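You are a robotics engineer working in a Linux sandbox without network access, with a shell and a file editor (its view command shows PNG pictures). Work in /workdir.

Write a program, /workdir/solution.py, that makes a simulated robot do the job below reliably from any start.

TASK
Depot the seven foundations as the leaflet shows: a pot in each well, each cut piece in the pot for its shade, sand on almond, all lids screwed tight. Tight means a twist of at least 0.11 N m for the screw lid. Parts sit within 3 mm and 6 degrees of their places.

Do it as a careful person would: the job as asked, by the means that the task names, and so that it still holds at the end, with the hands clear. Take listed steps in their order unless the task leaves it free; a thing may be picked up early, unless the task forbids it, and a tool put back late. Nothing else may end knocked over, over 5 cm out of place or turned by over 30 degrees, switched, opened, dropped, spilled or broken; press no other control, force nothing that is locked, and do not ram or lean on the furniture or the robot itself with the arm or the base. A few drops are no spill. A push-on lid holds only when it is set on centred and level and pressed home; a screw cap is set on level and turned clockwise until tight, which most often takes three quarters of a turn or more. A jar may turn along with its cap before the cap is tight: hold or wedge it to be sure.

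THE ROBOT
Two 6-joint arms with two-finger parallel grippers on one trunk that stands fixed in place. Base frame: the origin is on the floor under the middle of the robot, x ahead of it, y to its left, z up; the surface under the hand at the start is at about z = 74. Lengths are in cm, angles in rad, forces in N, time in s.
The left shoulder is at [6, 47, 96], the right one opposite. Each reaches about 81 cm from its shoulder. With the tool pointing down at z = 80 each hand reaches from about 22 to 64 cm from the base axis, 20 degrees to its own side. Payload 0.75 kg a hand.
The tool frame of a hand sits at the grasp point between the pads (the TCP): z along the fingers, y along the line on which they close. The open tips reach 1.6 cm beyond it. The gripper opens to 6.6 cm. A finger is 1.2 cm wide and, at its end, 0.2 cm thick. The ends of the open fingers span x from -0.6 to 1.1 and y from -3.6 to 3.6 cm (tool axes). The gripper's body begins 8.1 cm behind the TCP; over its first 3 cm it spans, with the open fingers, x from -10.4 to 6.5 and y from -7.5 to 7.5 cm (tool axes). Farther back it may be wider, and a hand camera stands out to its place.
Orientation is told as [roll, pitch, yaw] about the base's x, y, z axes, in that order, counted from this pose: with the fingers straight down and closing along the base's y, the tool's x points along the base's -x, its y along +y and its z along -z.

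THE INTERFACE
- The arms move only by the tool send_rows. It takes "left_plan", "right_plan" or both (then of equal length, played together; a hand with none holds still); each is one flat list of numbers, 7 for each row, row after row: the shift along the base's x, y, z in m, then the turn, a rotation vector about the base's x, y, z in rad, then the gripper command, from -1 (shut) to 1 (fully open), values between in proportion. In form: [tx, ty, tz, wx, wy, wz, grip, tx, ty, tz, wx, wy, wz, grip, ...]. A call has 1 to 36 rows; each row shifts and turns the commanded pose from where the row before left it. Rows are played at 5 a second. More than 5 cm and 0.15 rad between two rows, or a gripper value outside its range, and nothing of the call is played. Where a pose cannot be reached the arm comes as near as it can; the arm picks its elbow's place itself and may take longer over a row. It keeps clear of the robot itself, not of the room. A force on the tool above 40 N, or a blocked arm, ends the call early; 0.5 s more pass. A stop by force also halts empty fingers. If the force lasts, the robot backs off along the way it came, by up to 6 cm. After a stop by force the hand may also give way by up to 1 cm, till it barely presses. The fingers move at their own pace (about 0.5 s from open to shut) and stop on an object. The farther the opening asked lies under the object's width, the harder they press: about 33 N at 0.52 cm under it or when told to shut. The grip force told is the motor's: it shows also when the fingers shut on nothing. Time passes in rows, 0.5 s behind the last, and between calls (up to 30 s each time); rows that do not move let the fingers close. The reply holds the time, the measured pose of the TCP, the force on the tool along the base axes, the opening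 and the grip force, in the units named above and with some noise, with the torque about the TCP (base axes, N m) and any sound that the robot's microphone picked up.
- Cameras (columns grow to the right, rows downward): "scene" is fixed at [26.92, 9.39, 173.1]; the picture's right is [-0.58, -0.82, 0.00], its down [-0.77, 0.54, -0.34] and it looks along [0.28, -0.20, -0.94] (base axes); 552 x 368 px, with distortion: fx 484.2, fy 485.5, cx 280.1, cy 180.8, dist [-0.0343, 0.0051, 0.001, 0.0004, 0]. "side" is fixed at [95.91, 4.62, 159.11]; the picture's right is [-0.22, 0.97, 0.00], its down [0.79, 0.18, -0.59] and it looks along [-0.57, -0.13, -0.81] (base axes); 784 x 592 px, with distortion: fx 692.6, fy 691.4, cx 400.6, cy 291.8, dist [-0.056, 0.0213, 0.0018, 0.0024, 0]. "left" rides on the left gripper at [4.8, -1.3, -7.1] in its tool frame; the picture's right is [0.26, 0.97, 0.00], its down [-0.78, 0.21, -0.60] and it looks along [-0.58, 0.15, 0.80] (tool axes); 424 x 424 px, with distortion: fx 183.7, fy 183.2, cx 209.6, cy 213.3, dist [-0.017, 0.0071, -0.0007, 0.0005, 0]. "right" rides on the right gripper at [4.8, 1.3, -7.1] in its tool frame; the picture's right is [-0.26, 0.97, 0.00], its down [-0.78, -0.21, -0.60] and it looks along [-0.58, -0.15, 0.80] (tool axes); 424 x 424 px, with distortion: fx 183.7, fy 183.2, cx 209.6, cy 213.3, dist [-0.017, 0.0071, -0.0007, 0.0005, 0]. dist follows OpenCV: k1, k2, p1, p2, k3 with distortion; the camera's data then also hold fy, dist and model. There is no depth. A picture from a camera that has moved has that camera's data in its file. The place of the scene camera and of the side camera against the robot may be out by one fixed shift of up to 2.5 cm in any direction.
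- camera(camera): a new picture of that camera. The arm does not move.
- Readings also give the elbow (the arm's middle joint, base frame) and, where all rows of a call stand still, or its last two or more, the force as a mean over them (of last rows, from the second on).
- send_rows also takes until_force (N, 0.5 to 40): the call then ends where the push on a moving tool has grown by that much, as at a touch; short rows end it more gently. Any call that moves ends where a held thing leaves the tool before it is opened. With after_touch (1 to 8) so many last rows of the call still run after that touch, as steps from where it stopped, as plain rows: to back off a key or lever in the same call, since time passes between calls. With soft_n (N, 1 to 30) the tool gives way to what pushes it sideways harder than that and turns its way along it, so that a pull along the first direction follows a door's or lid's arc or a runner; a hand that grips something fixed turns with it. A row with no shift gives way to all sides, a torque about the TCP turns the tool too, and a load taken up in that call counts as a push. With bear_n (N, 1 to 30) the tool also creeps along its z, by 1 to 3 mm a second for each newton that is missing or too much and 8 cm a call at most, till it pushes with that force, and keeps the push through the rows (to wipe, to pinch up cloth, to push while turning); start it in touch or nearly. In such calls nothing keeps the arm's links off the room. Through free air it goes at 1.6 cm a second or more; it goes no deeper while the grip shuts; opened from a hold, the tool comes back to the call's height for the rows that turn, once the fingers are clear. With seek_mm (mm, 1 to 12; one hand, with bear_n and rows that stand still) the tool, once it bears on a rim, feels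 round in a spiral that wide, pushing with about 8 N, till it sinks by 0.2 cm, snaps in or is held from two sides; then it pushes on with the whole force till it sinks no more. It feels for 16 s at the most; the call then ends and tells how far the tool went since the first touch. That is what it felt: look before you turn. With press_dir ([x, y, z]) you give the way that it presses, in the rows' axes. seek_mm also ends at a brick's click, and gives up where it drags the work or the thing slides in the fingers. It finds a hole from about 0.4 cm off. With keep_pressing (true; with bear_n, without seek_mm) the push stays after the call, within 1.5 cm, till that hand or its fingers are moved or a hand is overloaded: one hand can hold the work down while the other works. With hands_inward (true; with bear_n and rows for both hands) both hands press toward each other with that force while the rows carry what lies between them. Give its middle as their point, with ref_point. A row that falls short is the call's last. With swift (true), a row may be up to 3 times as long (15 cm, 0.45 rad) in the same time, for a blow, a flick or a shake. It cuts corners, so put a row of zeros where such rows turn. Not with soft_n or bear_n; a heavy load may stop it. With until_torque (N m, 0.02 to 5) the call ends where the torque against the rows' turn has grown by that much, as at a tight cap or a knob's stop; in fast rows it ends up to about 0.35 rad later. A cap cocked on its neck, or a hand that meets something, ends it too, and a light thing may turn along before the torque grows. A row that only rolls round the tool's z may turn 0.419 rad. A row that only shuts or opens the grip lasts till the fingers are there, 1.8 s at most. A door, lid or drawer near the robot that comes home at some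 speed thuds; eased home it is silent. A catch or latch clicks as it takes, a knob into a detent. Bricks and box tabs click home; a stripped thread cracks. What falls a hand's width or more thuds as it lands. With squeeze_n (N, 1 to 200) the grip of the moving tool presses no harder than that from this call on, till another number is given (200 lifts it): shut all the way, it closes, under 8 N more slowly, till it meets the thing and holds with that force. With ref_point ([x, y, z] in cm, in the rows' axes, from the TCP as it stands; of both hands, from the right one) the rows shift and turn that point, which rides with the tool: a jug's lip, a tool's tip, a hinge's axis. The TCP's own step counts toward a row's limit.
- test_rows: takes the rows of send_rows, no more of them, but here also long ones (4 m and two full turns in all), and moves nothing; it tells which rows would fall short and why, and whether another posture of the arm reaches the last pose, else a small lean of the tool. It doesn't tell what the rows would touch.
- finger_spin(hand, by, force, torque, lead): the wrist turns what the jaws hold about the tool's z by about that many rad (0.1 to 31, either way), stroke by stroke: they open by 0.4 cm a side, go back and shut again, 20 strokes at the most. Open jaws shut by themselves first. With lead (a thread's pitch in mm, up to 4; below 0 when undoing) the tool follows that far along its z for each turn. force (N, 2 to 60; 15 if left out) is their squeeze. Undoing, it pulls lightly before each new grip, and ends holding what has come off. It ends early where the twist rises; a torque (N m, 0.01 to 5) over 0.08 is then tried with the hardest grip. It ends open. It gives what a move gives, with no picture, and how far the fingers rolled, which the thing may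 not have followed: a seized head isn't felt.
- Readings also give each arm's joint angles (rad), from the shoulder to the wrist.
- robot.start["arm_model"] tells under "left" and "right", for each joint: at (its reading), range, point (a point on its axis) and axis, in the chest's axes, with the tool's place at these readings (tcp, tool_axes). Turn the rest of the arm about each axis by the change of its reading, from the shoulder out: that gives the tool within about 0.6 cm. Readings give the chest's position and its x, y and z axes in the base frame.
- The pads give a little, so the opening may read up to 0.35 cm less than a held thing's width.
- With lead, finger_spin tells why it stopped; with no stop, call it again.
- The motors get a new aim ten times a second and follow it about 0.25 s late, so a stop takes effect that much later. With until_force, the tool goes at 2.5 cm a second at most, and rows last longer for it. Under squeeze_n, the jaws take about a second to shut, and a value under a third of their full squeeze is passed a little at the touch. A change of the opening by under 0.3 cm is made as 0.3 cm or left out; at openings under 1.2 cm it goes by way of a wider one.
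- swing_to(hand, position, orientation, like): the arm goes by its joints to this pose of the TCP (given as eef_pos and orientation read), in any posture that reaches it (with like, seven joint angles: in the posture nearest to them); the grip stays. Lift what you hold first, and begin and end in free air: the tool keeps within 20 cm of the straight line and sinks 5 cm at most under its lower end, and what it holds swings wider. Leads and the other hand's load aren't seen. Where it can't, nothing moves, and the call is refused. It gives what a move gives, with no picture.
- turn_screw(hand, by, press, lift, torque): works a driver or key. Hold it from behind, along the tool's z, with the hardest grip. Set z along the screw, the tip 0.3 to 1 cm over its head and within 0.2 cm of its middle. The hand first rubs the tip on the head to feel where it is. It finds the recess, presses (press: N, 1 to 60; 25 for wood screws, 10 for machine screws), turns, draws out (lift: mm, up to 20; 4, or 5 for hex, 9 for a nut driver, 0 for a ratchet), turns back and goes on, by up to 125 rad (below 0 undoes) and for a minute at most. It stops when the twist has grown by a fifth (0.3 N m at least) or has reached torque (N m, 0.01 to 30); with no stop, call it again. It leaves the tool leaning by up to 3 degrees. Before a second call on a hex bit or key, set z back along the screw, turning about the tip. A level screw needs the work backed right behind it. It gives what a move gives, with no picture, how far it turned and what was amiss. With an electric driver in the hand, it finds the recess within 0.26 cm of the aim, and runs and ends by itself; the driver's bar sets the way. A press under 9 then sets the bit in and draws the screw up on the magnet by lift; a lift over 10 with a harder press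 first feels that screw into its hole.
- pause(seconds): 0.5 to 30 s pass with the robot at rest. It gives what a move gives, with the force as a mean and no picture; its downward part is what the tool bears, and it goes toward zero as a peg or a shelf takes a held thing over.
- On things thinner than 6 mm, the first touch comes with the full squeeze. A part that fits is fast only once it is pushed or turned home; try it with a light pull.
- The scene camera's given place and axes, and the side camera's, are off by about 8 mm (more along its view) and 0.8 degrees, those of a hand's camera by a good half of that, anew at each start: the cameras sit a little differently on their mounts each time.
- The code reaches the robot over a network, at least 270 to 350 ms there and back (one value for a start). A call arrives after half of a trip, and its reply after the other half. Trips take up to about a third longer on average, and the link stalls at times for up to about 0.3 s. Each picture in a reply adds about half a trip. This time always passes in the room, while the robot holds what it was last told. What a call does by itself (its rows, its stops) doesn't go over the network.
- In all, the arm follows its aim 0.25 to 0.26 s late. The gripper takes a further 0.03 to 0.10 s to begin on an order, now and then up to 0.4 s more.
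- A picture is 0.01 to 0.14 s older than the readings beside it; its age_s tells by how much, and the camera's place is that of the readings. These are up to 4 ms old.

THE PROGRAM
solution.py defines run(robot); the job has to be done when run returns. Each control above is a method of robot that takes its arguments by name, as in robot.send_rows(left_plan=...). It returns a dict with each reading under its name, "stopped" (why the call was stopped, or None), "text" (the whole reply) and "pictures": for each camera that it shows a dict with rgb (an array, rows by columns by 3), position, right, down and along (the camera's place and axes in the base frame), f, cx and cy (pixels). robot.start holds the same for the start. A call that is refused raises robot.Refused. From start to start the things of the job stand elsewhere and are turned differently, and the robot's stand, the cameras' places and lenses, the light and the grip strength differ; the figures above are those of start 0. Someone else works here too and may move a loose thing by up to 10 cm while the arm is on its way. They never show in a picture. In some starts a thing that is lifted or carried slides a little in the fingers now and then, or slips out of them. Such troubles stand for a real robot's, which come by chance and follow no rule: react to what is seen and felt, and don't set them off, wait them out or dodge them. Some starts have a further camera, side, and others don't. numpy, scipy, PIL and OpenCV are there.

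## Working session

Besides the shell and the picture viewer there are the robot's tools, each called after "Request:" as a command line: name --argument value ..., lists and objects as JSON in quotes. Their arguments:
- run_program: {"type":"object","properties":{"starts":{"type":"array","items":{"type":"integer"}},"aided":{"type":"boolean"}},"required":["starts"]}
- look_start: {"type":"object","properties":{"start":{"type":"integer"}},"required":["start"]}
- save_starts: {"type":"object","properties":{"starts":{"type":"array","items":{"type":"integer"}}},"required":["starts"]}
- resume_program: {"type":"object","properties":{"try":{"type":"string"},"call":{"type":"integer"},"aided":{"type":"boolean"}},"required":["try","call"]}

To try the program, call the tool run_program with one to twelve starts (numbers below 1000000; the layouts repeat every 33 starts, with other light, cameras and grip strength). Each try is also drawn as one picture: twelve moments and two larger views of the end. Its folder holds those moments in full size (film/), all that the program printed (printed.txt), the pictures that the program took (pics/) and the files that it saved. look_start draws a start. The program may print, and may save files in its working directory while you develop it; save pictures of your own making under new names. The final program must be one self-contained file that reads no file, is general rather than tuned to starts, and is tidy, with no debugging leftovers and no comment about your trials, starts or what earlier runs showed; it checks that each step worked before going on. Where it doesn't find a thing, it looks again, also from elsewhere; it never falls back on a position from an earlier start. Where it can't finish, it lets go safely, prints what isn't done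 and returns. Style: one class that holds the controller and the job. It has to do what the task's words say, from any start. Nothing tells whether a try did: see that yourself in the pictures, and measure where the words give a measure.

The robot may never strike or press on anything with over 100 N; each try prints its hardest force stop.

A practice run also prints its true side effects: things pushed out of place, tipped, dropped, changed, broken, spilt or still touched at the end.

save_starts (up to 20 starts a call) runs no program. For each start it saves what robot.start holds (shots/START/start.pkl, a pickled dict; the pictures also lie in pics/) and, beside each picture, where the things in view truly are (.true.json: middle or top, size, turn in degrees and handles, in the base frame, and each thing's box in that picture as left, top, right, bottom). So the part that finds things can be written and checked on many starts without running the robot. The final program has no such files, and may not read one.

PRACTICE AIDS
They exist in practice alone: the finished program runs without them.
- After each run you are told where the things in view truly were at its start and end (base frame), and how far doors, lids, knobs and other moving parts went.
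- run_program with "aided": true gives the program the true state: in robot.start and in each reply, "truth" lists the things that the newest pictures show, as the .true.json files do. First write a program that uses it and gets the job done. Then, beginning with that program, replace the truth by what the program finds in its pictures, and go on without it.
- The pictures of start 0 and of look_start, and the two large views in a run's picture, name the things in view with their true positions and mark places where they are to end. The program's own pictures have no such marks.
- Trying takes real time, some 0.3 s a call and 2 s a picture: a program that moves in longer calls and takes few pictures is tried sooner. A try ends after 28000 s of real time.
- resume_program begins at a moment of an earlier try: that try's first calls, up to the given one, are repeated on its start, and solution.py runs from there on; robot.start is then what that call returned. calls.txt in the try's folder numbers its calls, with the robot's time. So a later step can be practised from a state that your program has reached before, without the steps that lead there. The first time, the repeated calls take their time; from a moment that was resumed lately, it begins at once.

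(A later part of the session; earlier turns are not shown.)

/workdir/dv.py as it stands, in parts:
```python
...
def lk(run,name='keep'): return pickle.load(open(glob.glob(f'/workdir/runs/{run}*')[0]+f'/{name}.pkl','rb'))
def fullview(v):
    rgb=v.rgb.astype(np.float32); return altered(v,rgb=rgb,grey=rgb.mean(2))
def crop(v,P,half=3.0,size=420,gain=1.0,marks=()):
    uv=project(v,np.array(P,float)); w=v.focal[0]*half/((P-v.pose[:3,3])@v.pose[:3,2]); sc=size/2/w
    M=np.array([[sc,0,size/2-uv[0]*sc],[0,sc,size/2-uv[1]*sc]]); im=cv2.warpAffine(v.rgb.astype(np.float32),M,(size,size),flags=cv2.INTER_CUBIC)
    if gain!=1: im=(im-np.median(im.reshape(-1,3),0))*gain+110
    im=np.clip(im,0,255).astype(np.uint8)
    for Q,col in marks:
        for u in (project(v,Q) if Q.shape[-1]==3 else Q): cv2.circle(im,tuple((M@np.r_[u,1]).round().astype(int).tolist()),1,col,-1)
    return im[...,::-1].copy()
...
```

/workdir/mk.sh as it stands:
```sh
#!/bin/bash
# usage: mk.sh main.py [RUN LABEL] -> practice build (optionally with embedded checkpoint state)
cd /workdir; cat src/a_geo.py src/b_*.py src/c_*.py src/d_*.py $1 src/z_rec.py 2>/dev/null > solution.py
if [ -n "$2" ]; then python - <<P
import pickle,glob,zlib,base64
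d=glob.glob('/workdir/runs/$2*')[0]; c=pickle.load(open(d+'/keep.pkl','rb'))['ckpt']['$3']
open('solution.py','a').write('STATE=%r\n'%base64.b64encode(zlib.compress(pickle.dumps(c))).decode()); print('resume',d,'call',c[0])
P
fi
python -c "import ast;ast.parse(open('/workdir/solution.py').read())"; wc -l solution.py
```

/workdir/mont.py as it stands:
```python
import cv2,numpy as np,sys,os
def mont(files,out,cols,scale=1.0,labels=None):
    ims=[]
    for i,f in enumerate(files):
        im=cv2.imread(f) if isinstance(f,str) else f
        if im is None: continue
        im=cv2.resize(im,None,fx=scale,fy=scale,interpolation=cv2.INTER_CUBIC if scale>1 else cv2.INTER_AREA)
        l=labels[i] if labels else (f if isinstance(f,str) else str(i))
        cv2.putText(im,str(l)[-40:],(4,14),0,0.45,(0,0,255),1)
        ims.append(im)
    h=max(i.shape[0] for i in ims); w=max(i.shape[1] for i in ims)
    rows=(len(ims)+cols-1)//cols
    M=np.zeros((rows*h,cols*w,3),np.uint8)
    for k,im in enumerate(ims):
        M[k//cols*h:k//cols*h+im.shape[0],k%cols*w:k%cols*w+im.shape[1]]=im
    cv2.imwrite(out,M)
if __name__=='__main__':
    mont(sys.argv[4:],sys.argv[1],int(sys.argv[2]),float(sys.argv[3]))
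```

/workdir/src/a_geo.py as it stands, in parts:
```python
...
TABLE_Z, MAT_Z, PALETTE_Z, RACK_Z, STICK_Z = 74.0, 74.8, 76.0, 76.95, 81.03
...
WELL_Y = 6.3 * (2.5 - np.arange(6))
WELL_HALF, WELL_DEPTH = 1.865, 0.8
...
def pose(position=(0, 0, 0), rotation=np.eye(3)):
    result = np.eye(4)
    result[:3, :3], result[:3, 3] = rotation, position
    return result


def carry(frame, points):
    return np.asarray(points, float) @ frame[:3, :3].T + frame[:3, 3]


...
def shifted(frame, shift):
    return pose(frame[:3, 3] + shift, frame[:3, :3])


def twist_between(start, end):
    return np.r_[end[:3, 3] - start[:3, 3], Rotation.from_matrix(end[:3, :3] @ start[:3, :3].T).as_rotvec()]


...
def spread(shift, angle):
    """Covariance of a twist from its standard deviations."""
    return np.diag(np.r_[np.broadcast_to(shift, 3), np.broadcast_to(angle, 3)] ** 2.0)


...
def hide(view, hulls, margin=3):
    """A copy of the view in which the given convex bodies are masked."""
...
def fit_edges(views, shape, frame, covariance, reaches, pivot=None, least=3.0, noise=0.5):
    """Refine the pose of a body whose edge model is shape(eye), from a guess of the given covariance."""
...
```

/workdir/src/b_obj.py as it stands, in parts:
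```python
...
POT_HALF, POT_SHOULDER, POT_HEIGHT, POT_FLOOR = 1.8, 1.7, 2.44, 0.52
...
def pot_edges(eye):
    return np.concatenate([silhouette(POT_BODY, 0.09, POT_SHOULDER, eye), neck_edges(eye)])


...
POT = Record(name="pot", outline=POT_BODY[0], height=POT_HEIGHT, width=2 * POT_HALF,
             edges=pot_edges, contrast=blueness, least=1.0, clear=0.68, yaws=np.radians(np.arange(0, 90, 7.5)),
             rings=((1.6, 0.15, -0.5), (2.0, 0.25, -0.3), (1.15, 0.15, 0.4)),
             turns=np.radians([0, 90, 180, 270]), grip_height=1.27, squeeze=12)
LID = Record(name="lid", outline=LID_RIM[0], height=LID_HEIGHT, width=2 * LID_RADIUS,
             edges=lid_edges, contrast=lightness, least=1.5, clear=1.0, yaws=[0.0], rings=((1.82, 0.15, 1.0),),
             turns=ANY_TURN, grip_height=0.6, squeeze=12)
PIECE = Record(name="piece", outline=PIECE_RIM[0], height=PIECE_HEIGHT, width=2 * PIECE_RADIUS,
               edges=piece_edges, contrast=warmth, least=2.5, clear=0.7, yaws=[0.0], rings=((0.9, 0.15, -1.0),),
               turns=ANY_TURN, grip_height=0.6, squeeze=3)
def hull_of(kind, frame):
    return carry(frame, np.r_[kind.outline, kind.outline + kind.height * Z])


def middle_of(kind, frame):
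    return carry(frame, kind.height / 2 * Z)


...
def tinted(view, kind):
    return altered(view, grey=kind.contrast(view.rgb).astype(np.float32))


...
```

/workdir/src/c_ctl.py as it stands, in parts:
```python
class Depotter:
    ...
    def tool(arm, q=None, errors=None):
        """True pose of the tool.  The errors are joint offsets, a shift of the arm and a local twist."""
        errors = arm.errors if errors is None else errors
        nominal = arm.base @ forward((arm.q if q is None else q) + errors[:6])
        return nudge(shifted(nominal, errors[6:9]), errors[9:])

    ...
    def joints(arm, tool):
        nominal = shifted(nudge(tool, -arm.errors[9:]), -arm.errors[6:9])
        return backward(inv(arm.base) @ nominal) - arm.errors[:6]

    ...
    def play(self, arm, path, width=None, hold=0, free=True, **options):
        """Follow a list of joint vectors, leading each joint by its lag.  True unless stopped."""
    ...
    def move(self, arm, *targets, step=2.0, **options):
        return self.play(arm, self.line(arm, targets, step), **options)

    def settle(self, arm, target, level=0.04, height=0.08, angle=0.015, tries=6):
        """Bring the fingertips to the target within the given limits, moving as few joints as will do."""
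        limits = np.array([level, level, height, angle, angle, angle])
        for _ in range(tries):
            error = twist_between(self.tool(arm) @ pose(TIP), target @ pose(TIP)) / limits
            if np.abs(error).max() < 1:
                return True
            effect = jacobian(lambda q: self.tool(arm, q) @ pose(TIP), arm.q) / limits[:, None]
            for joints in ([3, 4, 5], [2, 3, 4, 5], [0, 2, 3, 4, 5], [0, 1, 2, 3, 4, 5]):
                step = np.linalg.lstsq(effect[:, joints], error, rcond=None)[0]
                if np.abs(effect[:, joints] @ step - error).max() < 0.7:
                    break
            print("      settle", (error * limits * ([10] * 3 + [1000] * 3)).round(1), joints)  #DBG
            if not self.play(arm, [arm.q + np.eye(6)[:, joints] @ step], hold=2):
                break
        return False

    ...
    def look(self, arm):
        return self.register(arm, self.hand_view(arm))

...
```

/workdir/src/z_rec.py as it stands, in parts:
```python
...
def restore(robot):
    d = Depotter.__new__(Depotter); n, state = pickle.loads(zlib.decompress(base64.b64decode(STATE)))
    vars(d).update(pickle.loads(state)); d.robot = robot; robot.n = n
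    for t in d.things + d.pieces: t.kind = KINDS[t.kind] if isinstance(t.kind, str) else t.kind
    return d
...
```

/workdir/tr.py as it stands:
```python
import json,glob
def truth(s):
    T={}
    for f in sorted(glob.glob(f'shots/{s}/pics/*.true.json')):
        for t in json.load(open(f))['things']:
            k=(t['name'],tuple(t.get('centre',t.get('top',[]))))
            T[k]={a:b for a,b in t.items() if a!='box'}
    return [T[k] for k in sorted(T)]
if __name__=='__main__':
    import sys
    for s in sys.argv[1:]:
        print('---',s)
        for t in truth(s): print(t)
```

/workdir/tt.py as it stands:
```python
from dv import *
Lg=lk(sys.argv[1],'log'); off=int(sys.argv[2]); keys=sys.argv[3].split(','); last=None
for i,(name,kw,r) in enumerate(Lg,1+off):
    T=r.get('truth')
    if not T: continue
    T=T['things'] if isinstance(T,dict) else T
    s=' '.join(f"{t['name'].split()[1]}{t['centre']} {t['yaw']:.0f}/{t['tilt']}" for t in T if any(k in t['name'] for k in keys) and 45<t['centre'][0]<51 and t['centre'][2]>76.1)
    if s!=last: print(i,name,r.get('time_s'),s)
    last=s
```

```bash
cd /workdir; ls runs/015_start34; cat runs/015_start34/printed.txt | head -70
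```

```text
calls.txt
film
film.png
keep.pkl
log.pkl
pics
printed.txt
solution.py
plan right 0.0 [ -4.784 -24.265  74.949]
   sight lid 1.34 [ 0.014  0.022 -0.151] 51
      settle [ 0.9  0.9  1.9 -0.4  2.9  0.5] [2, 3, 4, 5]
      settle [ 1.2  0.5  0.5  3.3 -6.5  2.1] [3, 4, 5]
   grip 3.64 10.6
   hold 1.14 [ 0.033  0.01  -0.018 -0.    -0.019  0.   ] [0.013 0.009 0.034 0.013 0.028 0.02 ] 32 [-0.005 -0.028  0.033 -0.001  0.001  0.   ]
   hold 1.64 [ 0.024 -0.008 -0.038 -0.002 -0.002  0.   ] [0.011 0.008 0.027 0.012 0.022 0.02 ] 108 [-0.043  0.04  -0.034 -0.003 -0.001 -0.002]
   hold 1.66 [-0.016 -0.002  0.008 -0.004  0.009  0.   ] [0.011 0.008 0.03  0.012 0.021 0.02 ] 99 [ 0.023 -0.011 -0.022 -0.003 -0.     0.001]
      settle [-0.8 -1.2 -1.3 -3.4 -4.6  2.6] [2, 3, 4, 5]
      settle [-0.4 -0.8 -0.9 -2.5 -6.3 -3.4] [2, 3, 4, 5]
      hover [ 0.041  0.046  0.29   0.001  0.005 -0.001] F [0.1, 0.0, 0.6] M [0.1, 0.02, -0.05] 3.62 10.9 
== checkpoint hover 155
      -0.2 [ 0.001 -0.001 -0.332 -0.     0.002 -0.   ] F [-2.7, -2.7, 4.2] M [0.12, -0.14, -0.02] 3.64 10.7 
      -0.5 [ 0.015 -0.    -0.353  0.001 -0.    -0.   ] F [-1.2, -1.8, 6.6] M [-0.03, 0.21, 0.0] 3.62 10.1 
      -0.8 [ 0.098  0.063 -0.406  0.003 -0.006 -0.   ] F [-0.1, -0.3, 11.1] M [-0.12, 0.22, 0.04] 3.62 10.2 
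      -1.2 [ 0.116  0.063 -0.637  0.005 -0.008 -0.001] F [-2.5, -2.8, 10.4] M [-0.05, 0.03, -0.01] 3.64 11.0 
resting 0.8428571428571429 [ 0.039  0.032 -0.334  0.016 -0.018 -0.002]
== checkpoint rest 163
      settle [ 0.3 -1.9 -0.5 -3.5  3.4 -4. ] [3, 4, 5]
      grip [ 0.004 -0.056  0.029 -0.007 -0.007 -0.002] F [2.6, 1.7, 0.8] M [0.09, -0.12, 0.0] 3.64 11.3 
      -0.4 [-0.004 -0.074 -0.021  0.002 -0.001 -0.398] F [-5.4, -1.8, 7.6] M [-0.1, 0.07, 0.08] 3.64 11.2 
      -0.8 [ 0.005 -0.045 -0.037 -0.001 -0.007 -0.799] F [-3.9, -1.8, 6.0] M [0.01, 0.18, -0.01] 3.64 10.9 
      -1.2 [ 0.016 -0.009 -0.066  0.002 -0.002 -1.195] F [-2.5, -0.4, 7.2] M [-0.12, 0.22, 0.02] 3.64 11.0 
      -1.6 [ 0.038  0.044 -0.098 -0.    -0.005 -1.598] F [-1.9, -0.4, 8.5] M [-0.1, 0.14, 0.02] 3.64 11.0 
      -2.0 [ 0.014  0.015 -0.099 -0.002 -0.005 -2.005] F [-2.1, -1.0, 2.0] M [0.09, -0.08, -0.02] 3.64 10.3 
      open [-0.046 -0.042 -0.019 -0.008 -0.006 -2.004] F [-5.5, -3.1, -0.7] M [0.14, -0.11, 0.01] 4.94 0.1 
resting 0.7714285714285715 [ 0.    -0.024 -0.435 -0.01   0.004 -0.   ]
== checkpoint stroke0 174
      grip [ 0.099 -0.013 -0.037 -0.002 -0.001  0.005] F [1.4, 1.4, -0.4] M [-0.06, 0.0, 0.06] 3.64 10.8 
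      -0.4 [ 0.139  0.045 -0.13   0.005 -0.006 -0.395] F [-0.8, 1.4, 8.0] M [-0.06, 0.17, 0.04] 3.62 10.8 
      -0.8 [ 0.163  0.039 -0.131  0.007 -0.007 -0.8  ] F [-1.7, 0.7, 5.7] M [-0.09, 0.25, -0.03] 3.62 10.8 
      -1.2 [ 0.166  0.009 -0.141  0.006 -0.005 -1.194] F [-6.2, -3.0, 3.6] M [0.09, -0.17, 0.03] 3.62 10.8 
      -1.6 [ 0.158  0.031 -0.161  0.007 -0.005 -1.6  ] F [-0.4, 0.4, 6.0] M [-0.05, 0.05, 0.0] 3.62 10.5 
      -2.0 [ 0.081 -0.048 -0.158  0.004 -0.001 -1.997] F [0.4, 0.0, -0.6] M [0.19, -0.18, 0.02] 3.62 10.9 
      open [ 0.145 -0.117 -0.172  0.004 -0.007 -2.003] F [-3.0, -2.0, -1.2] M [0.13, -0.12, -0.05] 4.92 0.2 
resting 0.7857142857142857 [-0.    -0.022 -0.533 -0.006  0.003  0.001]
== checkpoint stroke1 184
      settle [-1.8 -0.2 -0.7 -6.6  1.7 -1.5] [2, 3, 4, 5]
      grip [ 0.09  -0.004  0.063  0.007  0.002 -0.003] F [0.0, 0.3, 0.3] M [-0.05, -0.03, 0.03] 3.62 10.3 
      -0.4 [ 0.172  0.041  0.008  0.005 -0.009 -0.399] F [-1.7, -1.7, 7.5] M [-0.17, 0.25, 0.04] 3.62 10.6 
      -0.8 [ 0.131 -0.011 -0.013  0.005 -0.008 -0.8  ] F [-5.6, -3.0, 4.5] M [0.17, -0.09, 0.01] 3.62 10.4 
      -1.2 [ 0.119 -0.03  -0.03   0.004 -0.003 -1.202] F [-5.7, -2.5, 5.8] M [0.04, -0.02, 0.01] 3.62 10.5 
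      -1.6 [ 0.125 -0.002 -0.062  0.005 -0.004 -1.601] F [1.2, 0.9, 7.7] M [-0.1, 0.2, 0.01] 3.62 10.9 
      -2.0 [ 0.136  0.027 -0.084  0.004 -0.007 -1.996] F [1.6, 1.2, 9.0] M [-0.07, 0.24, 0.04] 3.62 10.6 
      open [ 0.126 -0.047 -0.195  0.002 -0.01  -2.004] F [4.6, 3.4, -2.2] M [0.02, 0.06, -0.02] 4.92 0.0 
resting 0.8571428571428571 [ 0.015  0.003 -0.645 -0.008  0.002  0.001]
== checkpoint stroke2 195
      settle [-2.1 -0.7 -1.2  0.3 -0.8  7.1] [2, 3, 4, 5]
      settle [  1.5   0.4   1.3   1.6 -10.5 -11.6] [2, 3, 4, 5]
      settle [ 0.6  1.1  0.9  5.8 -8.  -3.7] [2, 3, 4, 5]
      grip [-0.009 -0.07  -0.016 -0.004  0.006 -0.   ] F [-0.7, -1.3, 1.1] M [0.11, -0.07, 0.0] 3.64 10.7 
      -0.4 [ 0.131  0.069 -0.099  0.005 -0.004 -0.376] F [-3.0, -2.2, 5.3] M [-0.13, 0.01, 0.2] 3.62 10.4 
      -0.8 [ 0.129  0.053 -0.156  0.     0.001 -0.769] F [-3.5, -2.3, 4.5] M [-0.12, 0.09, 0.27] 3.62 10.2 
      -1.2 [ 0.129  0.012 -0.151  0.003 -0.006 -1.172] F [3.9, 3.2, -3.3] M [0.04, -0.09, 0.31] 3.62 10.6 
      -1.6 [ 0.126 -0.006 -0.238  0.005 -0.002 -1.584] F [-0.9, 0.0, 3.5] M [0.04, -0.04, 0.15] 3.64 11.2 
      -2.0 [-0.147  0.083 -0.257 -0.001 -0.001 -1.968] F [4.2, 2.2, -5.4] M [0.03, -0.18, 0.27] 3.64 10.2 
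      open [-0.156  0.142 -0.235  0.001  0.002 -1.97 ] F [-0.3, -0.3, -1.7] M [0.04, -0.18, 0.0] 4.94 0.0 
resting 0.8285714285714286 [-0.025 -0.013 -0.669 -0.003 -0.001 -0.   ]
== checkpoint stroke3 208
time_s: 427.3
left_eef_pos: [34.9, 47.38, 98.77]
left_orientation: [0.042, -0.054, -0.056]
left_ft_force: [0.2, -0.4, -1.2]
left_mean force: [0.12, 0.23, 0.05]
left_moment: [0.0, -0.02, -0.04]
left_gripper_width: 2.48
left_grip_force: 0.0
left_joint angles: [0.014, -0.234, 0.0, 2.07, -0.042, 1.251, -0.03]
left_elbow: [4.81, 47.01, 126.6]
right_eef_pos: [48.08, -21.15, 81.23]
```

View /workdir/start0/pics/000_side.png

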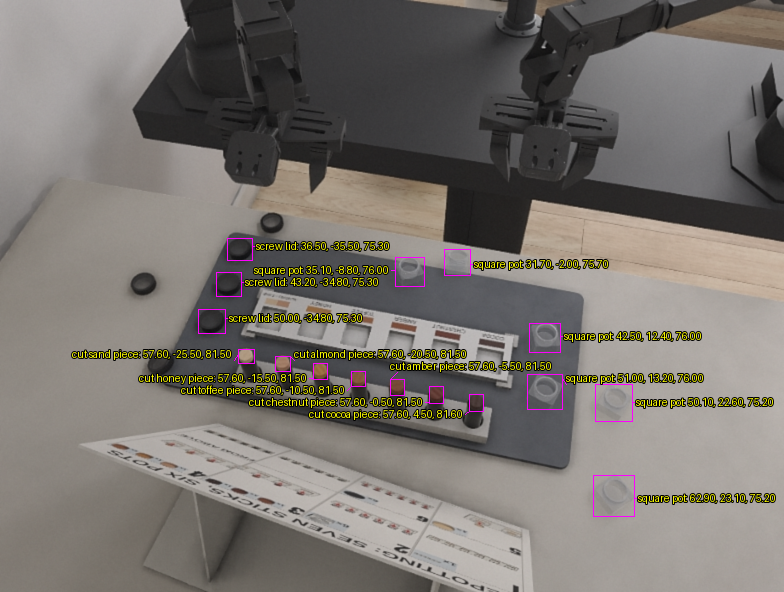

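```bash
cd /workdir; sed -n '150,160p' runs/015_start34/calls.txt | cut -c1-150; python tt.py 015 141 sand,almond,amber | head -20
cat > e11.py <<'E'


def tr(robot):
    T = robot.truth; T = T['things'] if isinstance(T, dict) else T
    return ' '.join(f"{t['name'].split()[1]}{t.get('centre', t.get('top'))} {t['yaw']:.0f}/{t['tilt']}" for t in T if 45 < t.get('centre', t.get('top'))[0] < 51 and -23 < t.get('centre', t.get('top'))[1] < -19)

def show(d, arm, label, ref):
    r = arm.reply
    print('     ', label, twist_between(ref, d.tool(arm) @ arm.hold)[:3], 'F', r[arm.name + '_ft_force'], tr(d.robot), r['text'][r['text'].find('ound'):][:80] if 'ound' in r['text'] else '')

def main(robot, keep):
    d = restore(robot); arm = d.right
    top = d.tool(arm) @ arm.hold; top[:3, 3] = (0, WELL_Y[5], PALETTE_Z - WELL_DEPTH + POT_HEIGHT)
    for h in np.arange(0.2, -0.7, -0.06):
        d.move(arm, shifted(top, h * Z) @ inv(arm.hold), step=0.5, hold=1, free=False); show(d, arm, round(h, 2), top)
E
./mk.sh e11.py 015 hover
```

```text
150 290.7 s send_rows
151 291.0 s camera
152 293.2 s send_rows
153 293.6 s camera
154 295.2 s send_rows
155 296.6 s send_rows
156 298.3 s send_rows
157 299.8 s send_rows
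158 301.4 s send_rows
159 303.2 s send_rows
160 303.5 s camera
142 send_rows 278.7 amber[47.8, -2.3, 76.2] -95/0 almond[47.7, -21.3, 76.2] -90/0 sand[47.8, -21.3, 77.1] -16/0
156 send_rows 298.3 amber[47.8, -2.3, 76.2] -95/0 almond[47.7, -21.3, 76.2] -94/1 sand[48.2, -21.0, 77.1] -24/1
157 send_rows 299.8 amber[47.8, -2.3, 76.2] -95/0 almond[47.7, -21.3, 76.2] -94/0 sand[48.2, -21.0, 77.1] -24/0
158 send_rows 301.4 amber[47.8, -2.3, 76.2] -95/0 sand[48.2, -20.9, 77.0] -23/0
161 send_rows 305.8 amber[47.8, -2.3, 76.2] -95/0 almond[47.8, -21.2, 76.2] -94/0 sand[48.2, -20.9, 77.1] -23/0
166 send_rows 315.7 amber[47.8, -2.3, 76.2] -95/0 almond[47.7, -21.3, 76.2] -94/0 sand[48.2, -20.9, 77.1] -23/0
167 send_rows 318.9 amber[47.8, -2.3, 76.2] -95/0 sand[48.2, -21.0, 77.0] -25/0
168 send_rows 322.2 amber[47.8, -2.3, 76.2] -95/0 sand[48.3, -20.9, 77.0] -25/0
169 send_rows 325.4 amber[47.8, -2.3, 76.2] -95/0 sand[48.3, -20.9, 77.0] -24/0
171 send_rows 332.0 amber[47.8, -2.3, 76.2] -95/0 almond[47.8, -21.3, 76.2] -95/0 sand[48.3, -21.0, 77.1] -24/0
176 send_rows 344.5 amber[47.8, -2.3, 76.2] -95/0 almond[47.8, -21.3, 76.2] -94/0 sand[48.3, -21.0, 77.1] -24/0
177 send_rows 347.7 amber[47.9, -2.3, 76.2] -95/0 sand[48.3, -20.9, 77.0] -24/0
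179 send_rows 354.3 amber[47.9, -2.3, 76.2] -94/0 almond[47.9, -21.2, 76.2] -94/0 sand[48.4, -20.9, 77.1] -24/0
180 send_rows 357.7 amber[47.9, -2.3, 76.2] -94/0 sand[48.4, -20.9, 77.0] -24/0
181 send_rows 360.9 amber[47.9, -2.3, 76.2] -94/0 almond[47.9, -21.3, 76.2] -96/0 sand[48.3, -21.0, 77.1] -25/0
182 send_rows 362.2 amber[47.9, -2.3, 76.2] -94/0 almond[47.8, -21.3, 76.2] -96/0 sand[48.3, -21.0, 77.1] -25/0
187 send_rows 374.9 amber[47.9, -2.3, 76.2] -94/0 almond[47.8, -21.3, 76.2] -95/0 sand[48.3, -21.0, 77.1] -25/0
188 send_rows 378.2 amber[47.9, -2.3, 76.2] -94/0 sand[48.4, -20.9, 77.0] -24/0
189 send_rows 381.4 amber[47.9, -2.3, 76.2] -94/0 sand[48.3, -21.0, 77.0] -25/0
190 send_rows 384.8 amber[47.9, -2.3, 76.2] -94/0 sand[48.3, -21.0, 77.0] -26/0
resume /workdir/runs/015_start34 call 155
1065 solution.py
```

Request:
resume_program --try "015_start34" --call 155 --aided true

```text
start 34: the program ran to its end; ended at 316 s after 15 calls; force stops 0; side effects: depot lid3 is still touched; picture: runs/016_start34/film.png
truly, at the start (base frame, cm): square pot middle [38.2, 28.5, 75.2], turned 169.0 degrees; square pot middle [55.5, 17.5, 76.0], turned -122.0 degrees; square pot middle [64.1, 27.9, 75.2], turned -36.0 degrees; square pot middle [36.1, -6.5, 76.0], turned -145.0 degrees; square pot middle [33.3, 6.4, 76.0], turned 92.0 degrees; square pot middle [31.2, -26.2, 75.6], turned 103.0 degrees; cut cocoa piece middle [57.6, 9.5, 81.6], turned -90.0 degrees; cut chestnut piece middle [57.6, 4.5, 81.5], turned -90.0 degrees; cut amber piece middle [57.6, -0.5, 81.5], turned -90.0 degrees; cut toffee piece middle [57.6, -5.5, 81.5], turned -90.0 degrees; cut honey piece middle [57.6, -10.5, 81.5], turned -90.0 degrees; cut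 almond piece middle [57.6, -15.5, 81.5], turned -90.0 degrees; cut sand piece middle [57.6, -20.5, 81.5], turned -90.0 degrees; screw lid middle [60.1, -33.1, 75.1], turned 7.0 degrees; screw lid middle [49.1, -28.1, 75.3], turned 61.0 degrees; screw lid middle [43.2, -29.8, 75.3], turned -90.0 degrees
truly, at the end (base frame, cm): square pot middle [38.2, 28.5, 75.2], turned 169.0 degrees; square pot middle [55.5, 17.5, 76.0], turned -122.0 degrees; square pot middle [64.1, 27.9, 75.2], turned -36.0 degrees; square pot middle [48.0, -2.3, 76.4], turned -90.0 degrees; square pot middle [48.0, 10.2, 76.4], turned -180.0 degrees; square pot middle [48.0, -21.2, 76.4], turned 1.0 degrees; cut cocoa piece middle [57.6, 9.5, 81.6], turned -90.0 degrees; cut chestnut piece middle [57.6, 4.5, 81.5], turned -90.0 degrees; cut amber piece middle [47.8, -2.3, 76.2], turned -95.0 degrees; cut toffee piece middle [57.6, -5.5, 81.5], turned -90.0 degrees; cut honey piece middle [57.6, -10.5, 81.5], turned -90.0 degrees; cut almond piece middle [48.2, -21.0, 76.1], turned -88.0 degrees; cut sand piece middle [48.4, -21.1, 77.0], turned -17.0 degrees; screw lid middle [60.1, -33.1, 75.1], turned 7.0 degrees; screw lid middle [49.1, -28.1, 75.3], turned 61.0 degrees; screw lid middle [48.0, -21.2, 77.7], turned -90.0 degrees
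1.3, 76.2] -90/0 sand[47.8, -21.3, 77.1] -16/0 lid[48.0, -21.2, 78.4] -90/1 
      0.14 [-0.008  0.014  0.13 ] F [1.8, 0.7, 2.0] pot[47.9, -21.3, 76.4] 0/0 almond[47.7, -21.3, 76.2] -90/0 sand[47.8, -21.3, 77.1] -16/0 lid[48.0, -21.2, 78.2] -90/1 
      0.08 [-0.11  -0.021 -0.117] F [-3.5, -2.5, 1.6] pot[47.9, -21.3, 76.4] 0/0 almond[47.7, -21.3, 76.2] -90/0 sand[47.8, -21.3, 77.1] -16/0 lid[47.9, -21.3, 78.0] -90/1 
      0.02 [-0.09  -0.031 -0.117] F [4.2, 2.4, -2.8] pot[47.9, -21.3, 76.4] 0/0 almond[47.7, -21.3, 76.2] -90/0 sand[47.8, -21.3, 77.1] -16/0 lid[47.9, -21.3, 78.0] -90/1 
      -0.04 [-0.089 -0.026 -0.086] F [2.5, 1.5, -2.9] pot[47.9, -21.3, 76.4] 0/0 almond[47.7, -21.3, 76.2] -90/0 sand[47.8, -21.3, 77.1] -16/0 lid[47.9, -21.3, 78.0] -90/1 
      -0.1 [ 0.024 -0.042 -0.091] F [2.7, 2.7, 0.5] pot[47.9, -21.3, 76.4] 0/0 almond[47.7, -21.2, 76.2] -90/0 sand[47.8, -21.3, 77.1] -15/0 lid[48.0, -21.3, 78.0] -90/1 
      -0.16 [ 0.058 -0.019 -0.222] F [0.0, -1.1, 0.8] pot[48.0, -21.3, 76.5] 0/2 almond[48.2, -21.1, 76.2] -89/2 sand[48.4, -21.1, 77.1] -18/2 lid[48.0, -21.2, 77.9] -91/2 
      -0.22 [-0.052 -0.01  -0.239] F [-1.9, -1.4, -1.5] pot[47.9, -21.3, 76.5] 0/1 almond[48.1, -21.1, 76.2] -88/1 sand[48.3, -21.1, 77.1] -17/1 lid[47.9, -21.3, 77.9] -90/1 
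      -0.28 [ 0.033  0.003 -0.362] F [0.6, 1.2, 6.7] pot[48.0, -21.2, 76.4] 1/0 almond[48.2, -21.0, 76.1] -88/0 sand[48.4, -21.1, 77.0] -17/0 lid[48.0, -21.2, 77.8] -90/0 
      -0.34 [ 0.033  0.003 -0.362] F [-2.4, -0.2, 5.7] pot[48.0, -21.2, 76.4] 1/0 almond[48.2, -21.0, 76.1] -88/0 sand[48.4, -21.1, 77.0] -17/0 lid[48.0, -21.2, 77.8] -90/0 
      -0.4 [ 0.033  0.013 -0.362] F [-1.5, -0.7, 5.8] pot[48.0, -21.2, 76.4] 1/0 almond[48.2, -21.0, 76.1] -88/0 sand[48.4, -21.1, 77.0] -17/0 lid[48.0, -21.2, 77.8] -90/0 
      -0.46 [ 0.033  0.013 -0.362] F [-5.8, -4.6, 5.3] pot[48.0, -21.2, 76.4] 1/0 almond[48.2, -21.0, 76.1] -88/0 sand[48.4, -21.1, 77.0] -17/0 lid[48.0, -21.2, 77.8] -90/0 
      -0.52 [ 0.033  0.023 -0.362] F [-4.4, -4.0, 5.6] pot[48.0, -21.2, 76.4] 1/0 almond[48.2, -21.0, 76.1] -88/0 sand[48.4, -21.1, 77.0] -17/0 lid[48.0, -21.2, 77.8] -90/0 
      -0.58 [ 0.039  0.02  -0.362] F [-5.0, -3.8, 5.9] pot[48.0, -21.2, 76.4] 1/0 almond[48.2, -21.0, 76.1] -88/0 sand[48.4, -21.1, 77.0] -17/0 lid[48.0, -21.2, 77.8] -90/0 
      -0.64 [ 0.063  0.022 -0.382] F [-2.6, -1.6, 7.5] pot[48.0, -21.2, 76.4] 1/0 almond[48.2, -21.0, 76.1] -88/0 sand[48.4, -21.1, 77.0] -17/0 lid[48.0, -21.2, 77.7] -90/0
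```

```bash
cd /workdir; cat > e11.py <<'E'


def tr(robot):
    T = robot.truth; T = T['things'] if isinstance(T, dict) else T
    return ' '.join(f"{t['name'].split()[1]}{t.get('centre', t.get('top'))} {t['yaw']:.0f}/{t['tilt']}" for t in T if 45 < t.get('centre', t.get('top'))[0] < 51 and -23 < t.get('centre', t.get('top'))[1] < -19)

def show(d, arm, label, ref):
    r = arm.reply
    print('     ', label, twist_between(ref, d.tool(arm) @ arm.hold)[:3], 'F', r[arm.name + '_ft_force'], tr(d.robot), r['text'][r['text'].find('ound'):][:80] if 'ound' in r['text'] else '')

def main(robot, keep):
    d = restore(robot); arm = d.right
    top = d.tool(arm) @ arm.hold; top[:3, 3] = (0, WELL_Y[5], PALETTE_Z - WELL_DEPTH + POT_HEIGHT)
    d.settle(arm, shifted(top, 0.08 * Z) @ inv(arm.hold), 0.05, 0.08, 0.015); show(d, arm, 'low', top)
    arm.held = None
    d.play(arm, [], width=4.5, hold=1, free=False); show(d, arm, 'open', top)
    d.play(arm, [], hold=3, free=False); show(d, arm, 'open', top)
    d.move(arm, shifted(d.tool(arm), 2.5 * Z), hold=2); show(d, arm, 'up', top)
    d.note('rest', d.look(arm), LID, top)
E
./mk.sh e11.py 015 hover
```

```text
resume /workdir/runs/015_start34 call 155
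1069 solution.py
```

Request:
resume_program --try "015_start34" --call 155 --aided true

```text
start 34: the program ran to its end; ended at 309 s after 8 calls; force stops 0; side effects: none; picture: runs/017_start34/film.png
truly, at the start (base frame, cm): square pot middle [38.2, 28.5, 75.2], turned 169.0 degrees; square pot middle [55.5, 17.5, 76.0], turned -122.0 degrees; square pot middle [64.1, 27.9, 75.2], turned -36.0 degrees; square pot middle [36.1, -6.5, 76.0], turned -145.0 degrees; square pot middle [33.3, 6.4, 76.0], turned 92.0 degrees; square pot middle [31.2, -26.2, 75.6], turned 103.0 degrees; cut cocoa piece middle [57.6, 9.5, 81.6], turned -90.0 degrees; cut chestnut piece middle [57.6, 4.5, 81.5], turned -90.0 degrees; cut amber piece middle [57.6, -0.5, 81.5], turned -90.0 degrees; cut toffee piece middle [57.6, -5.5, 81.5], turned -90.0 degrees; cut honey piece middle [57.6, -10.5, 81.5], turned -90.0 degrees; cut almond piece middle [57.6, -15.5, 81.5], turned -90.0 degrees; cut sand piece middle [57.6, -20.5, 81.5], turned -90.0 degrees; screw lid middle [60.1, -33.1, 75.1], turned 7.0 degrees; screw lid middle [49.1, -28.1, 75.3], turned 61.0 degrees; screw lid middle [43.2, -29.8, 75.3], turned -90.0 degrees
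truly, at the end (base frame, cm): square pot middle [38.2, 28.5, 75.2], turned 169.0 degrees; square pot middle [55.5, 17.5, 76.0], turned -122.0 degrees; square pot middle [64.1, 27.9, 75.2], turned -36.0 degrees; square pot middle [48.0, -2.3, 76.4], turned -90.0 degrees; square pot middle [48.0, 10.2, 76.4], turned -180.0 degrees; square pot middle [47.9, -21.3, 76.4], turned 0.0 degrees; cut cocoa piece middle [57.6, 9.5, 81.6], turned -90.0 degrees; cut chestnut piece middle [57.6, 4.5, 81.5], turned -90.0 degrees; cut amber piece middle [47.8, -2.3, 76.2], turned -95.0 degrees; cut toffee piece middle [57.6, -5.5, 81.5], turned -90.0 degrees; cut honey piece middle [57.6, -10.5, 81.5], turned -90.0 degrees; cut sand piece middle [48.0, -21.1, 77.1], turned 4.0 degrees; screw lid middle [60.1, -33.1, 75.1], turned 7.0 degrees; screw lid middle [49.1, -28.1, 75.3], turned 61.0 degrees; screw lid middle [46.2, -22.7, 77.4], turned -84.0 degrees; screw lid middle [49.3, -37.2, 74.5], turned -164.0 degrees
      settle [-0.4 -0.5 -2.1 -0.   0.  -0. ] [2, 3, 4, 5]
      settle [-1.2 -0.3 -0.9 -2.2  6.7  1.3] [2, 3, 4, 5]
      settle [ 1.1  0.2  0.8 -1.9  0.1  1.4] [2, 3, 4, 5]
      settle [1.1 0.8 0.8 0.3 0.2 0.3] [2, 3, 4, 5]
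      low [-0.006  0.021  0.159] F [-4.8, -3.2, -0.4] pot[47.9, -21.3, 76.4] 0/0 sand[47.7, -21.3, 77.1] -16/0 lid[48.0, -21.2, 78.3] -90/1 
      open [-0.06   0.025  0.17 ] F [0.2, 0.7, 0.5] pot[47.9, -21.3, 76.4] 0/0 sand[48.0, -21.1, 77.1] 4/0 lid[46.2, -22.7, 77.4] -84/34 
      open [-0.05   0.025  0.17 ] F [0.3, 0.2, -0.3] pot[47.9, -21.3, 76.4] 0/0 sand[48.0, -21.1, 77.1] 4/0 lid[46.2, -22.7, 77.4] -84/34 
      up [-0.223 -0.079  2.35 ] F [0.1, 0.5, -4.3] pot[47.9, -21.3, 76.4] 0/0 sand[48.0, -21.1, 77.1] 4/0 lid[46.2, -22.7, 77.4] -84/34
```

```bash
cd /workdir; cat > e11.py <<'E'


def tr(robot):
    T = robot.truth; T = T['things'] if isinstance(T, dict) else T
    return ' '.join(f"{t['name'].split()[1][:3]}{(np.array(t.get('centre', t.get('top'))) - (48, -21.25, 76)).round(2).tolist()} {t['yaw']:.0f}/{t['tilt']}" for t in T if 44 < t.get('centre', t.get('top'))[0] < 52 and -24 < t.get('centre', t.get('top'))[1] < -18).replace(', ', ' ')

def show(d, arm, label, ref):
    r = arm.reply
    print(label, twist_between(ref, d.tool(arm) @ arm.hold)[:3].round(2), 'Fz', r[arm.name + '_ft_force'][2], tr(d.robot), r['text'][r['text'].find('ound'):][:80] if 'ound' in r['text'] else '')

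def main(robot, keep):
    d = restore(robot); arm = d.right
    top = d.tool(arm) @ arm.hold; top[:3, 3] = (0, WELL_Y[5], PALETTE_Z - WELL_DEPTH + POT_HEIGHT)
    at = lambda h: shifted(top, h * Z) @ inv(arm.hold)
    for depth in (-1.0, -1.0, -1.6, -1.6, -0.6, -0.6):
        d.play(arm, [d.joints(arm, at(depth))], hold=1, free=False); show(d, arm, f'down {depth}', top)
        d.move(arm, at(0.6), step=0.5, hold=2); show(d, arm, 'up', top)
        d.move(arm, at(0.25), step=0.5, hold=2); d.settle(arm, at(0.25), 0.05, 0.12, 0.015)
E
sed -i 's/print("      settle"/0 and print("      settle"/' src/c_ctl.py
./mk.sh e11.py 015 hover
```

```text
resume /workdir/runs/015_start34 call 155
1068 solution.py
```

Request:
resume_program --try "015_start34" --call 155 --aided true

```text
start 34: the program ran to its end; ended at 299 s after 2 calls; force stops 0; side effects: none; picture: runs/018_start34/film.png
truly, at the start (base frame, cm): square pot middle [38.2, 28.5, 75.2], turned 169.0 degrees; square pot middle [55.5, 17.5, 76.0], turned -122.0 degrees; square pot middle [64.1, 27.9, 75.2], turned -36.0 degrees; square pot middle [36.1, -6.5, 76.0], turned -145.0 degrees; square pot middle [33.3, 6.4, 76.0], turned 92.0 degrees; square pot middle [31.2, -26.2, 75.6], turned 103.0 degrees; cut cocoa piece middle [57.6, 9.5, 81.6], turned -90.0 degrees; cut chestnut piece middle [57.6, 4.5, 81.5], turned -90.0 degrees; cut amber piece middle [57.6, -0.5, 81.5], turned -90.0 degrees; cut toffee piece middle [57.6, -5.5, 81.5], turned -90.0 degrees; cut honey piece middle [57.6, -10.5, 81.5], turned -90.0 degrees; cut almond piece middle [57.6, -15.5, 81.5], turned -90.0 degrees; cut sand piece middle [57.6, -20.5, 81.5], turned -90.0 degrees; screw lid middle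 [60.1, -33.1, 75.1], turned 7.0 degrees; screw lid middle [49.1, -28.1, 75.3], turned 61.0 degrees; screw lid middle [43.2, -29.8, 75.3], turned -90.0 degrees
truly, at the end (base frame, cm): square pot middle [38.2, 28.5, 75.2], turned 169.0 degrees; square pot middle [55.5, 17.5, 76.0], turned -122.0 degrees; square pot middle [64.1, 27.9, 75.2], turned -36.0 degrees; square pot middle [48.0, -2.3, 76.4], turned -90.0 degrees; square pot middle [48.0, 10.3, 76.4], turned -180.0 degrees; square pot middle [48.0, -21.2, 76.4], turned 1.0 degrees; cut cocoa piece middle [57.6, 9.5, 81.6], turned -90.0 degrees; cut chestnut piece middle [57.6, 4.5, 81.5], turned -90.0 degrees; cut amber piece middle [47.8, -2.3, 76.2], turned -95.0 degrees; cut toffee piece middle [57.6, -5.5, 81.5], turned -90.0 degrees; cut honey piece middle [57.6, -10.5, 81.5], turned -90.0 degrees; cut almond piece middle [53.8, -19.1, 75.3], turned 118.0 degrees; screw lid middle [60.1, -33.1, 75.1], turned 7.0 degrees; screw lid middle [49.1, -28.1, 75.3], turned 61.0 degrees; screw lid middle [54.6, -12.5, 76.7], turned 126.0 degrees; screw lid middle [49.3, -37.2, 74.5], turned -164.0 degrees
down -1.0 [ 0.33  0.21 -0.38] Fz 9.5 pot[0.0 -0.05 0.4] 0/1 san[-0.2 -0.05 1.0] -15/1 lid[0.2 0.15 1.9] -89/10 
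      STOPPED stopped in row 3 (right hand): the held thing left the tool; the commanded pose is now the measured one 2.14
Traceback (most recent call last):
  File "solution.py", line 1064, in run
    main(rec, KEEP)
    ~~~~^^^^^^^^^^^
  File "solution.py", line 1030, in main
    d.move(arm, at(0.6), step=0.5, hold=2); show(d, arm, 'up', top)
    ~~~~~~^^^^^^^^^^^^^^^^^^^^^^^^^^^^^^^^
  File "solution.py", line 739, in move
    return self.play(arm, self.line(arm, targets, step), **options)
           ~~~~~~~~~^^^^^^^^^^^^^^^^^^^^^^^^^^^^^^^^^^^^^^^^^^^^^^^
  File "solution.py", line 701, in play
    raise Lost
<run_path>.Lost
```

View /workdir/runs/018_start34/film.png

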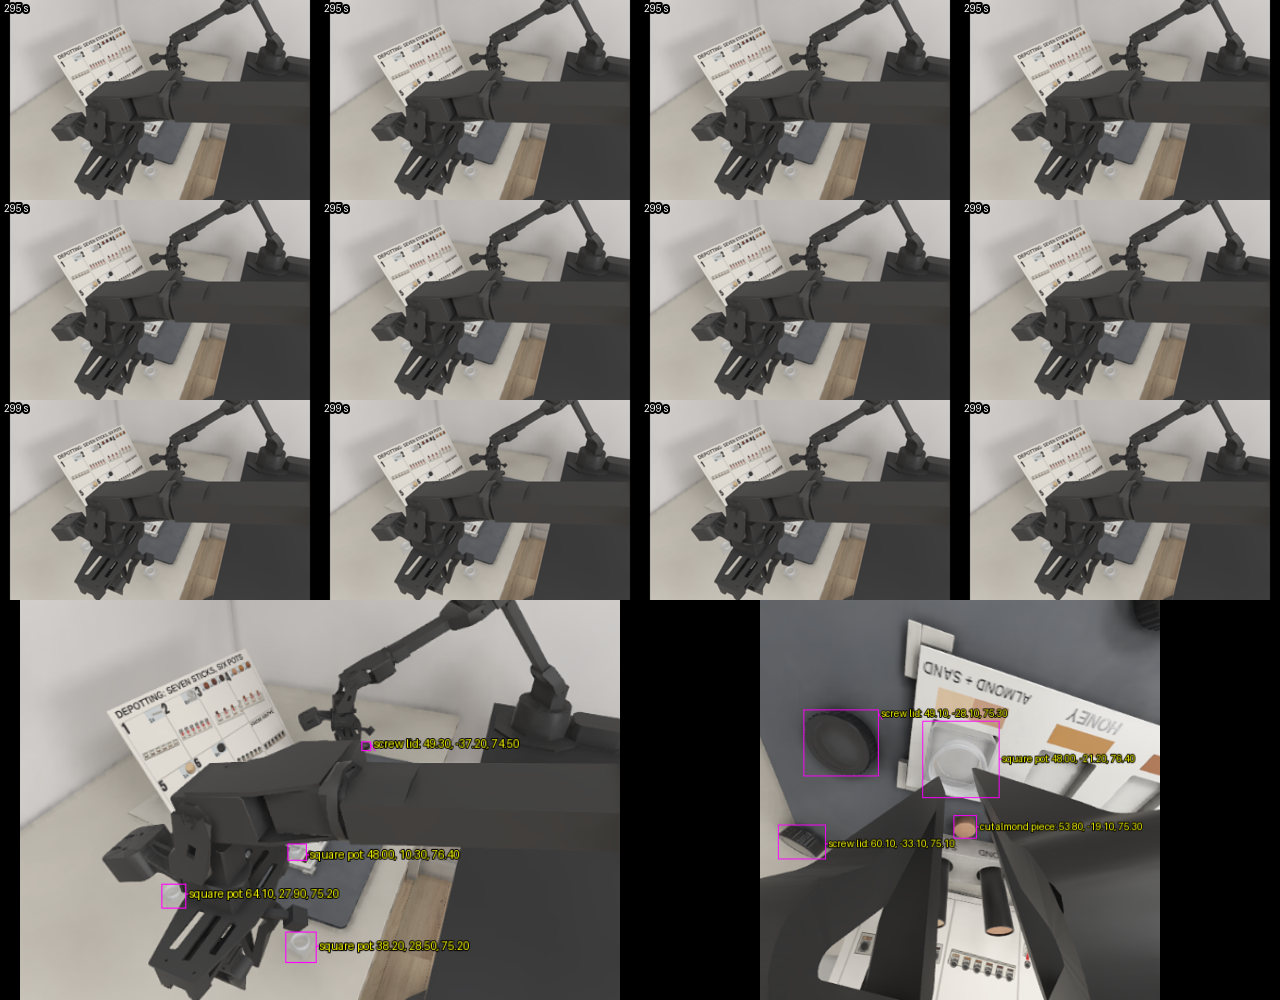

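```bash
cd /workdir; cat t30.py | head -40; cat > t33.py <<'E'
from dv import *
np.set_printoptions(precision=3,suppress=True)
o=[];L=[]
for run in ('013','015'):
  for label,v,kn,T,n in lk(run)['notes']:
    if T is None or abs(T[1,3]-WELL_Y[5])>1 or abs(T[0,3])>1 or n>156: continue
    v=fullview(v); P=pose((0,WELL_Y[5],PALETTE_Z-WELL_DEPTH))
    if label=='hold': v=hide(v,[hull_of({'lid':LID,'piece':PIECE,'pot':POT}[kn],T)],2)
    r=[]
    for e in (neck_edges,pot_edges):
        f=fit_edges([tinted(v,POT)],e,P,spread((.1,.1,.005),.003),(2,1.5,1.5),None,1.0); r.append(f"{f.twist[:2]} sd {np.sqrt(np.diag(f.covariance))[:2]} {f.matched} {f.share:.2f}")
    print(run,label,kn,n,*r)
    E=pot_edges(carry(inv(f.pose),v.pose[:3,3])); o.append(crop(v,middle_of(POT,P),3.4,400,1.3,[(carry(f.pose,E[::2,:3]),(255,0,0))])); L.append(f'{label} {n}')
mont(o[-8:],'v/a.png',4,labels=L[-8:])
E
python t33.py
```

```text
from dv import *
np.set_printoptions(precision=3)
K=lk(sys.argv[1]); o=[];L=[]
for label,v,kn,T,n in K['notes']:
    if kn!='piece': continue
    v=fullview(v); c=altered(v,grey=v.rgb); s=f'{label} {n}'
    if label=='hold':
        for R,lo,hi in ((0.9,0,0.95),(0.86,0.03,0.92)):
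            E=lambda eye: silhouette(circle(R,40),lo,hi,eye)
            f=fit_edges([c],E,T,spread(0.3,0.02),(3,2,1.5),middle_of(PIECE,T),3)
            s+=f' | {f.share:.2f} {f.twist[:3]} {np.sqrt(np.diag(f.covariance))[:3]}'
    else:
        for R,lo,hi in ((0.9,0,0.95),(0.86,0.03,0.92)):
            E=lambda eye: silhouette(circle(R,40),lo,hi,eye)
            T0=pose((STICK_X,round(T[1,3]/5)*5,STICK_Z)) if label=='sight' else T
            f=fit_edges([c],E,T0,spread((.3,.3,0.01),0.002),(3,2,1.5),middle_of(PIECE,T0),3)
            s+=f' | {f.share:.2f} {f.twist[:3]}'
    if T[0,3]<3:
        w=WELL_Y[np.argmin(abs(WELL_Y-T[1,3]))]; P=pose((0,w,75.2))
        vv=hide(tinted(v,POT),[hull_of(PIECE,T)] if label=='hold' else [])
        g=fit_edges([vv],neck_edges,P,spread((.2,.2,.01),.002),(3,2,1.5),least=1)
        s+=f' neck {g.matched} {g.share:.2f} {g.twist[:3]}'
        mk=[(carry(g.pose,neck_edges(carry(inv(g.pose),v.pose[:3,3]))[:,:3]),(0,255,0))]
    else: mk=[]
    print(s)
    o.append(crop(v,middle_of(PIECE,T),2.0,400,1.2,[(carry(f.pose,E(carry(inv(f.pose),v.pose[:3,3]))[:,:3]),(255,0,0))]+mk)); L.append(f'{label} {n}')
mont(o,'v/a.png',5,labels=L)
013 over pot 44 [-0.064  0.002] sd [0.013 0.012] 25 0.27 [0.056 0.013] sd [0.01  0.012] 37 0.25
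013 placed pot 54 [-0.007 -0.044] sd [0.009 0.009] 66 0.69 [-0.012 -0.049] sd [0.009 0.008] 76 0.48
013 hold piece 116 [ 0.004 -0.033] sd [0.011 0.011] 39 0.59 [ 0.01  -0.018] sd [0.009 0.008] 53 0.49
013 hold piece 120 [ 0.046 -0.04 ] sd [0.012 0.012] 28 0.78 [ 0.039 -0.019] sd [0.012 0.01 ] 38 0.54
013 placed piece 123 [ 0.022 -0.012] sd [0.009 0.01 ] 64 0.67 [ 0.018 -0.009] sd [0.009 0.009] 75 0.47
013 hold piece 136 [ 0.005 -0.025] sd [0.01  0.009] 49 0.74 [ 0.001 -0.017] sd [0.009 0.008] 60 0.56
013 hold piece 138 [ 0.009 -0.036] sd [0.01  0.011] 32 0.80 [ 0.001 -0.02 ] sd [0.009 0.01 ] 44 0.58
013 placed piece 141 [-0.032 -0.07 ] sd [0.01 0.01] 62 0.67 [-0.039 -0.065] sd [0.009 0.009] 78 0.52
015 hold lid 151 [-0.023 -0.068] sd [0.011 0.014] 15 1.00 [-0.024 -0.063] sd [0.01  0.011] 25 0.54
015 hold lid 153 [-0.049 -0.027] sd [0.021 0.036] 7 1.00 [-0.033 -0.065] sd [0.013 0.009] 22 0.59
```

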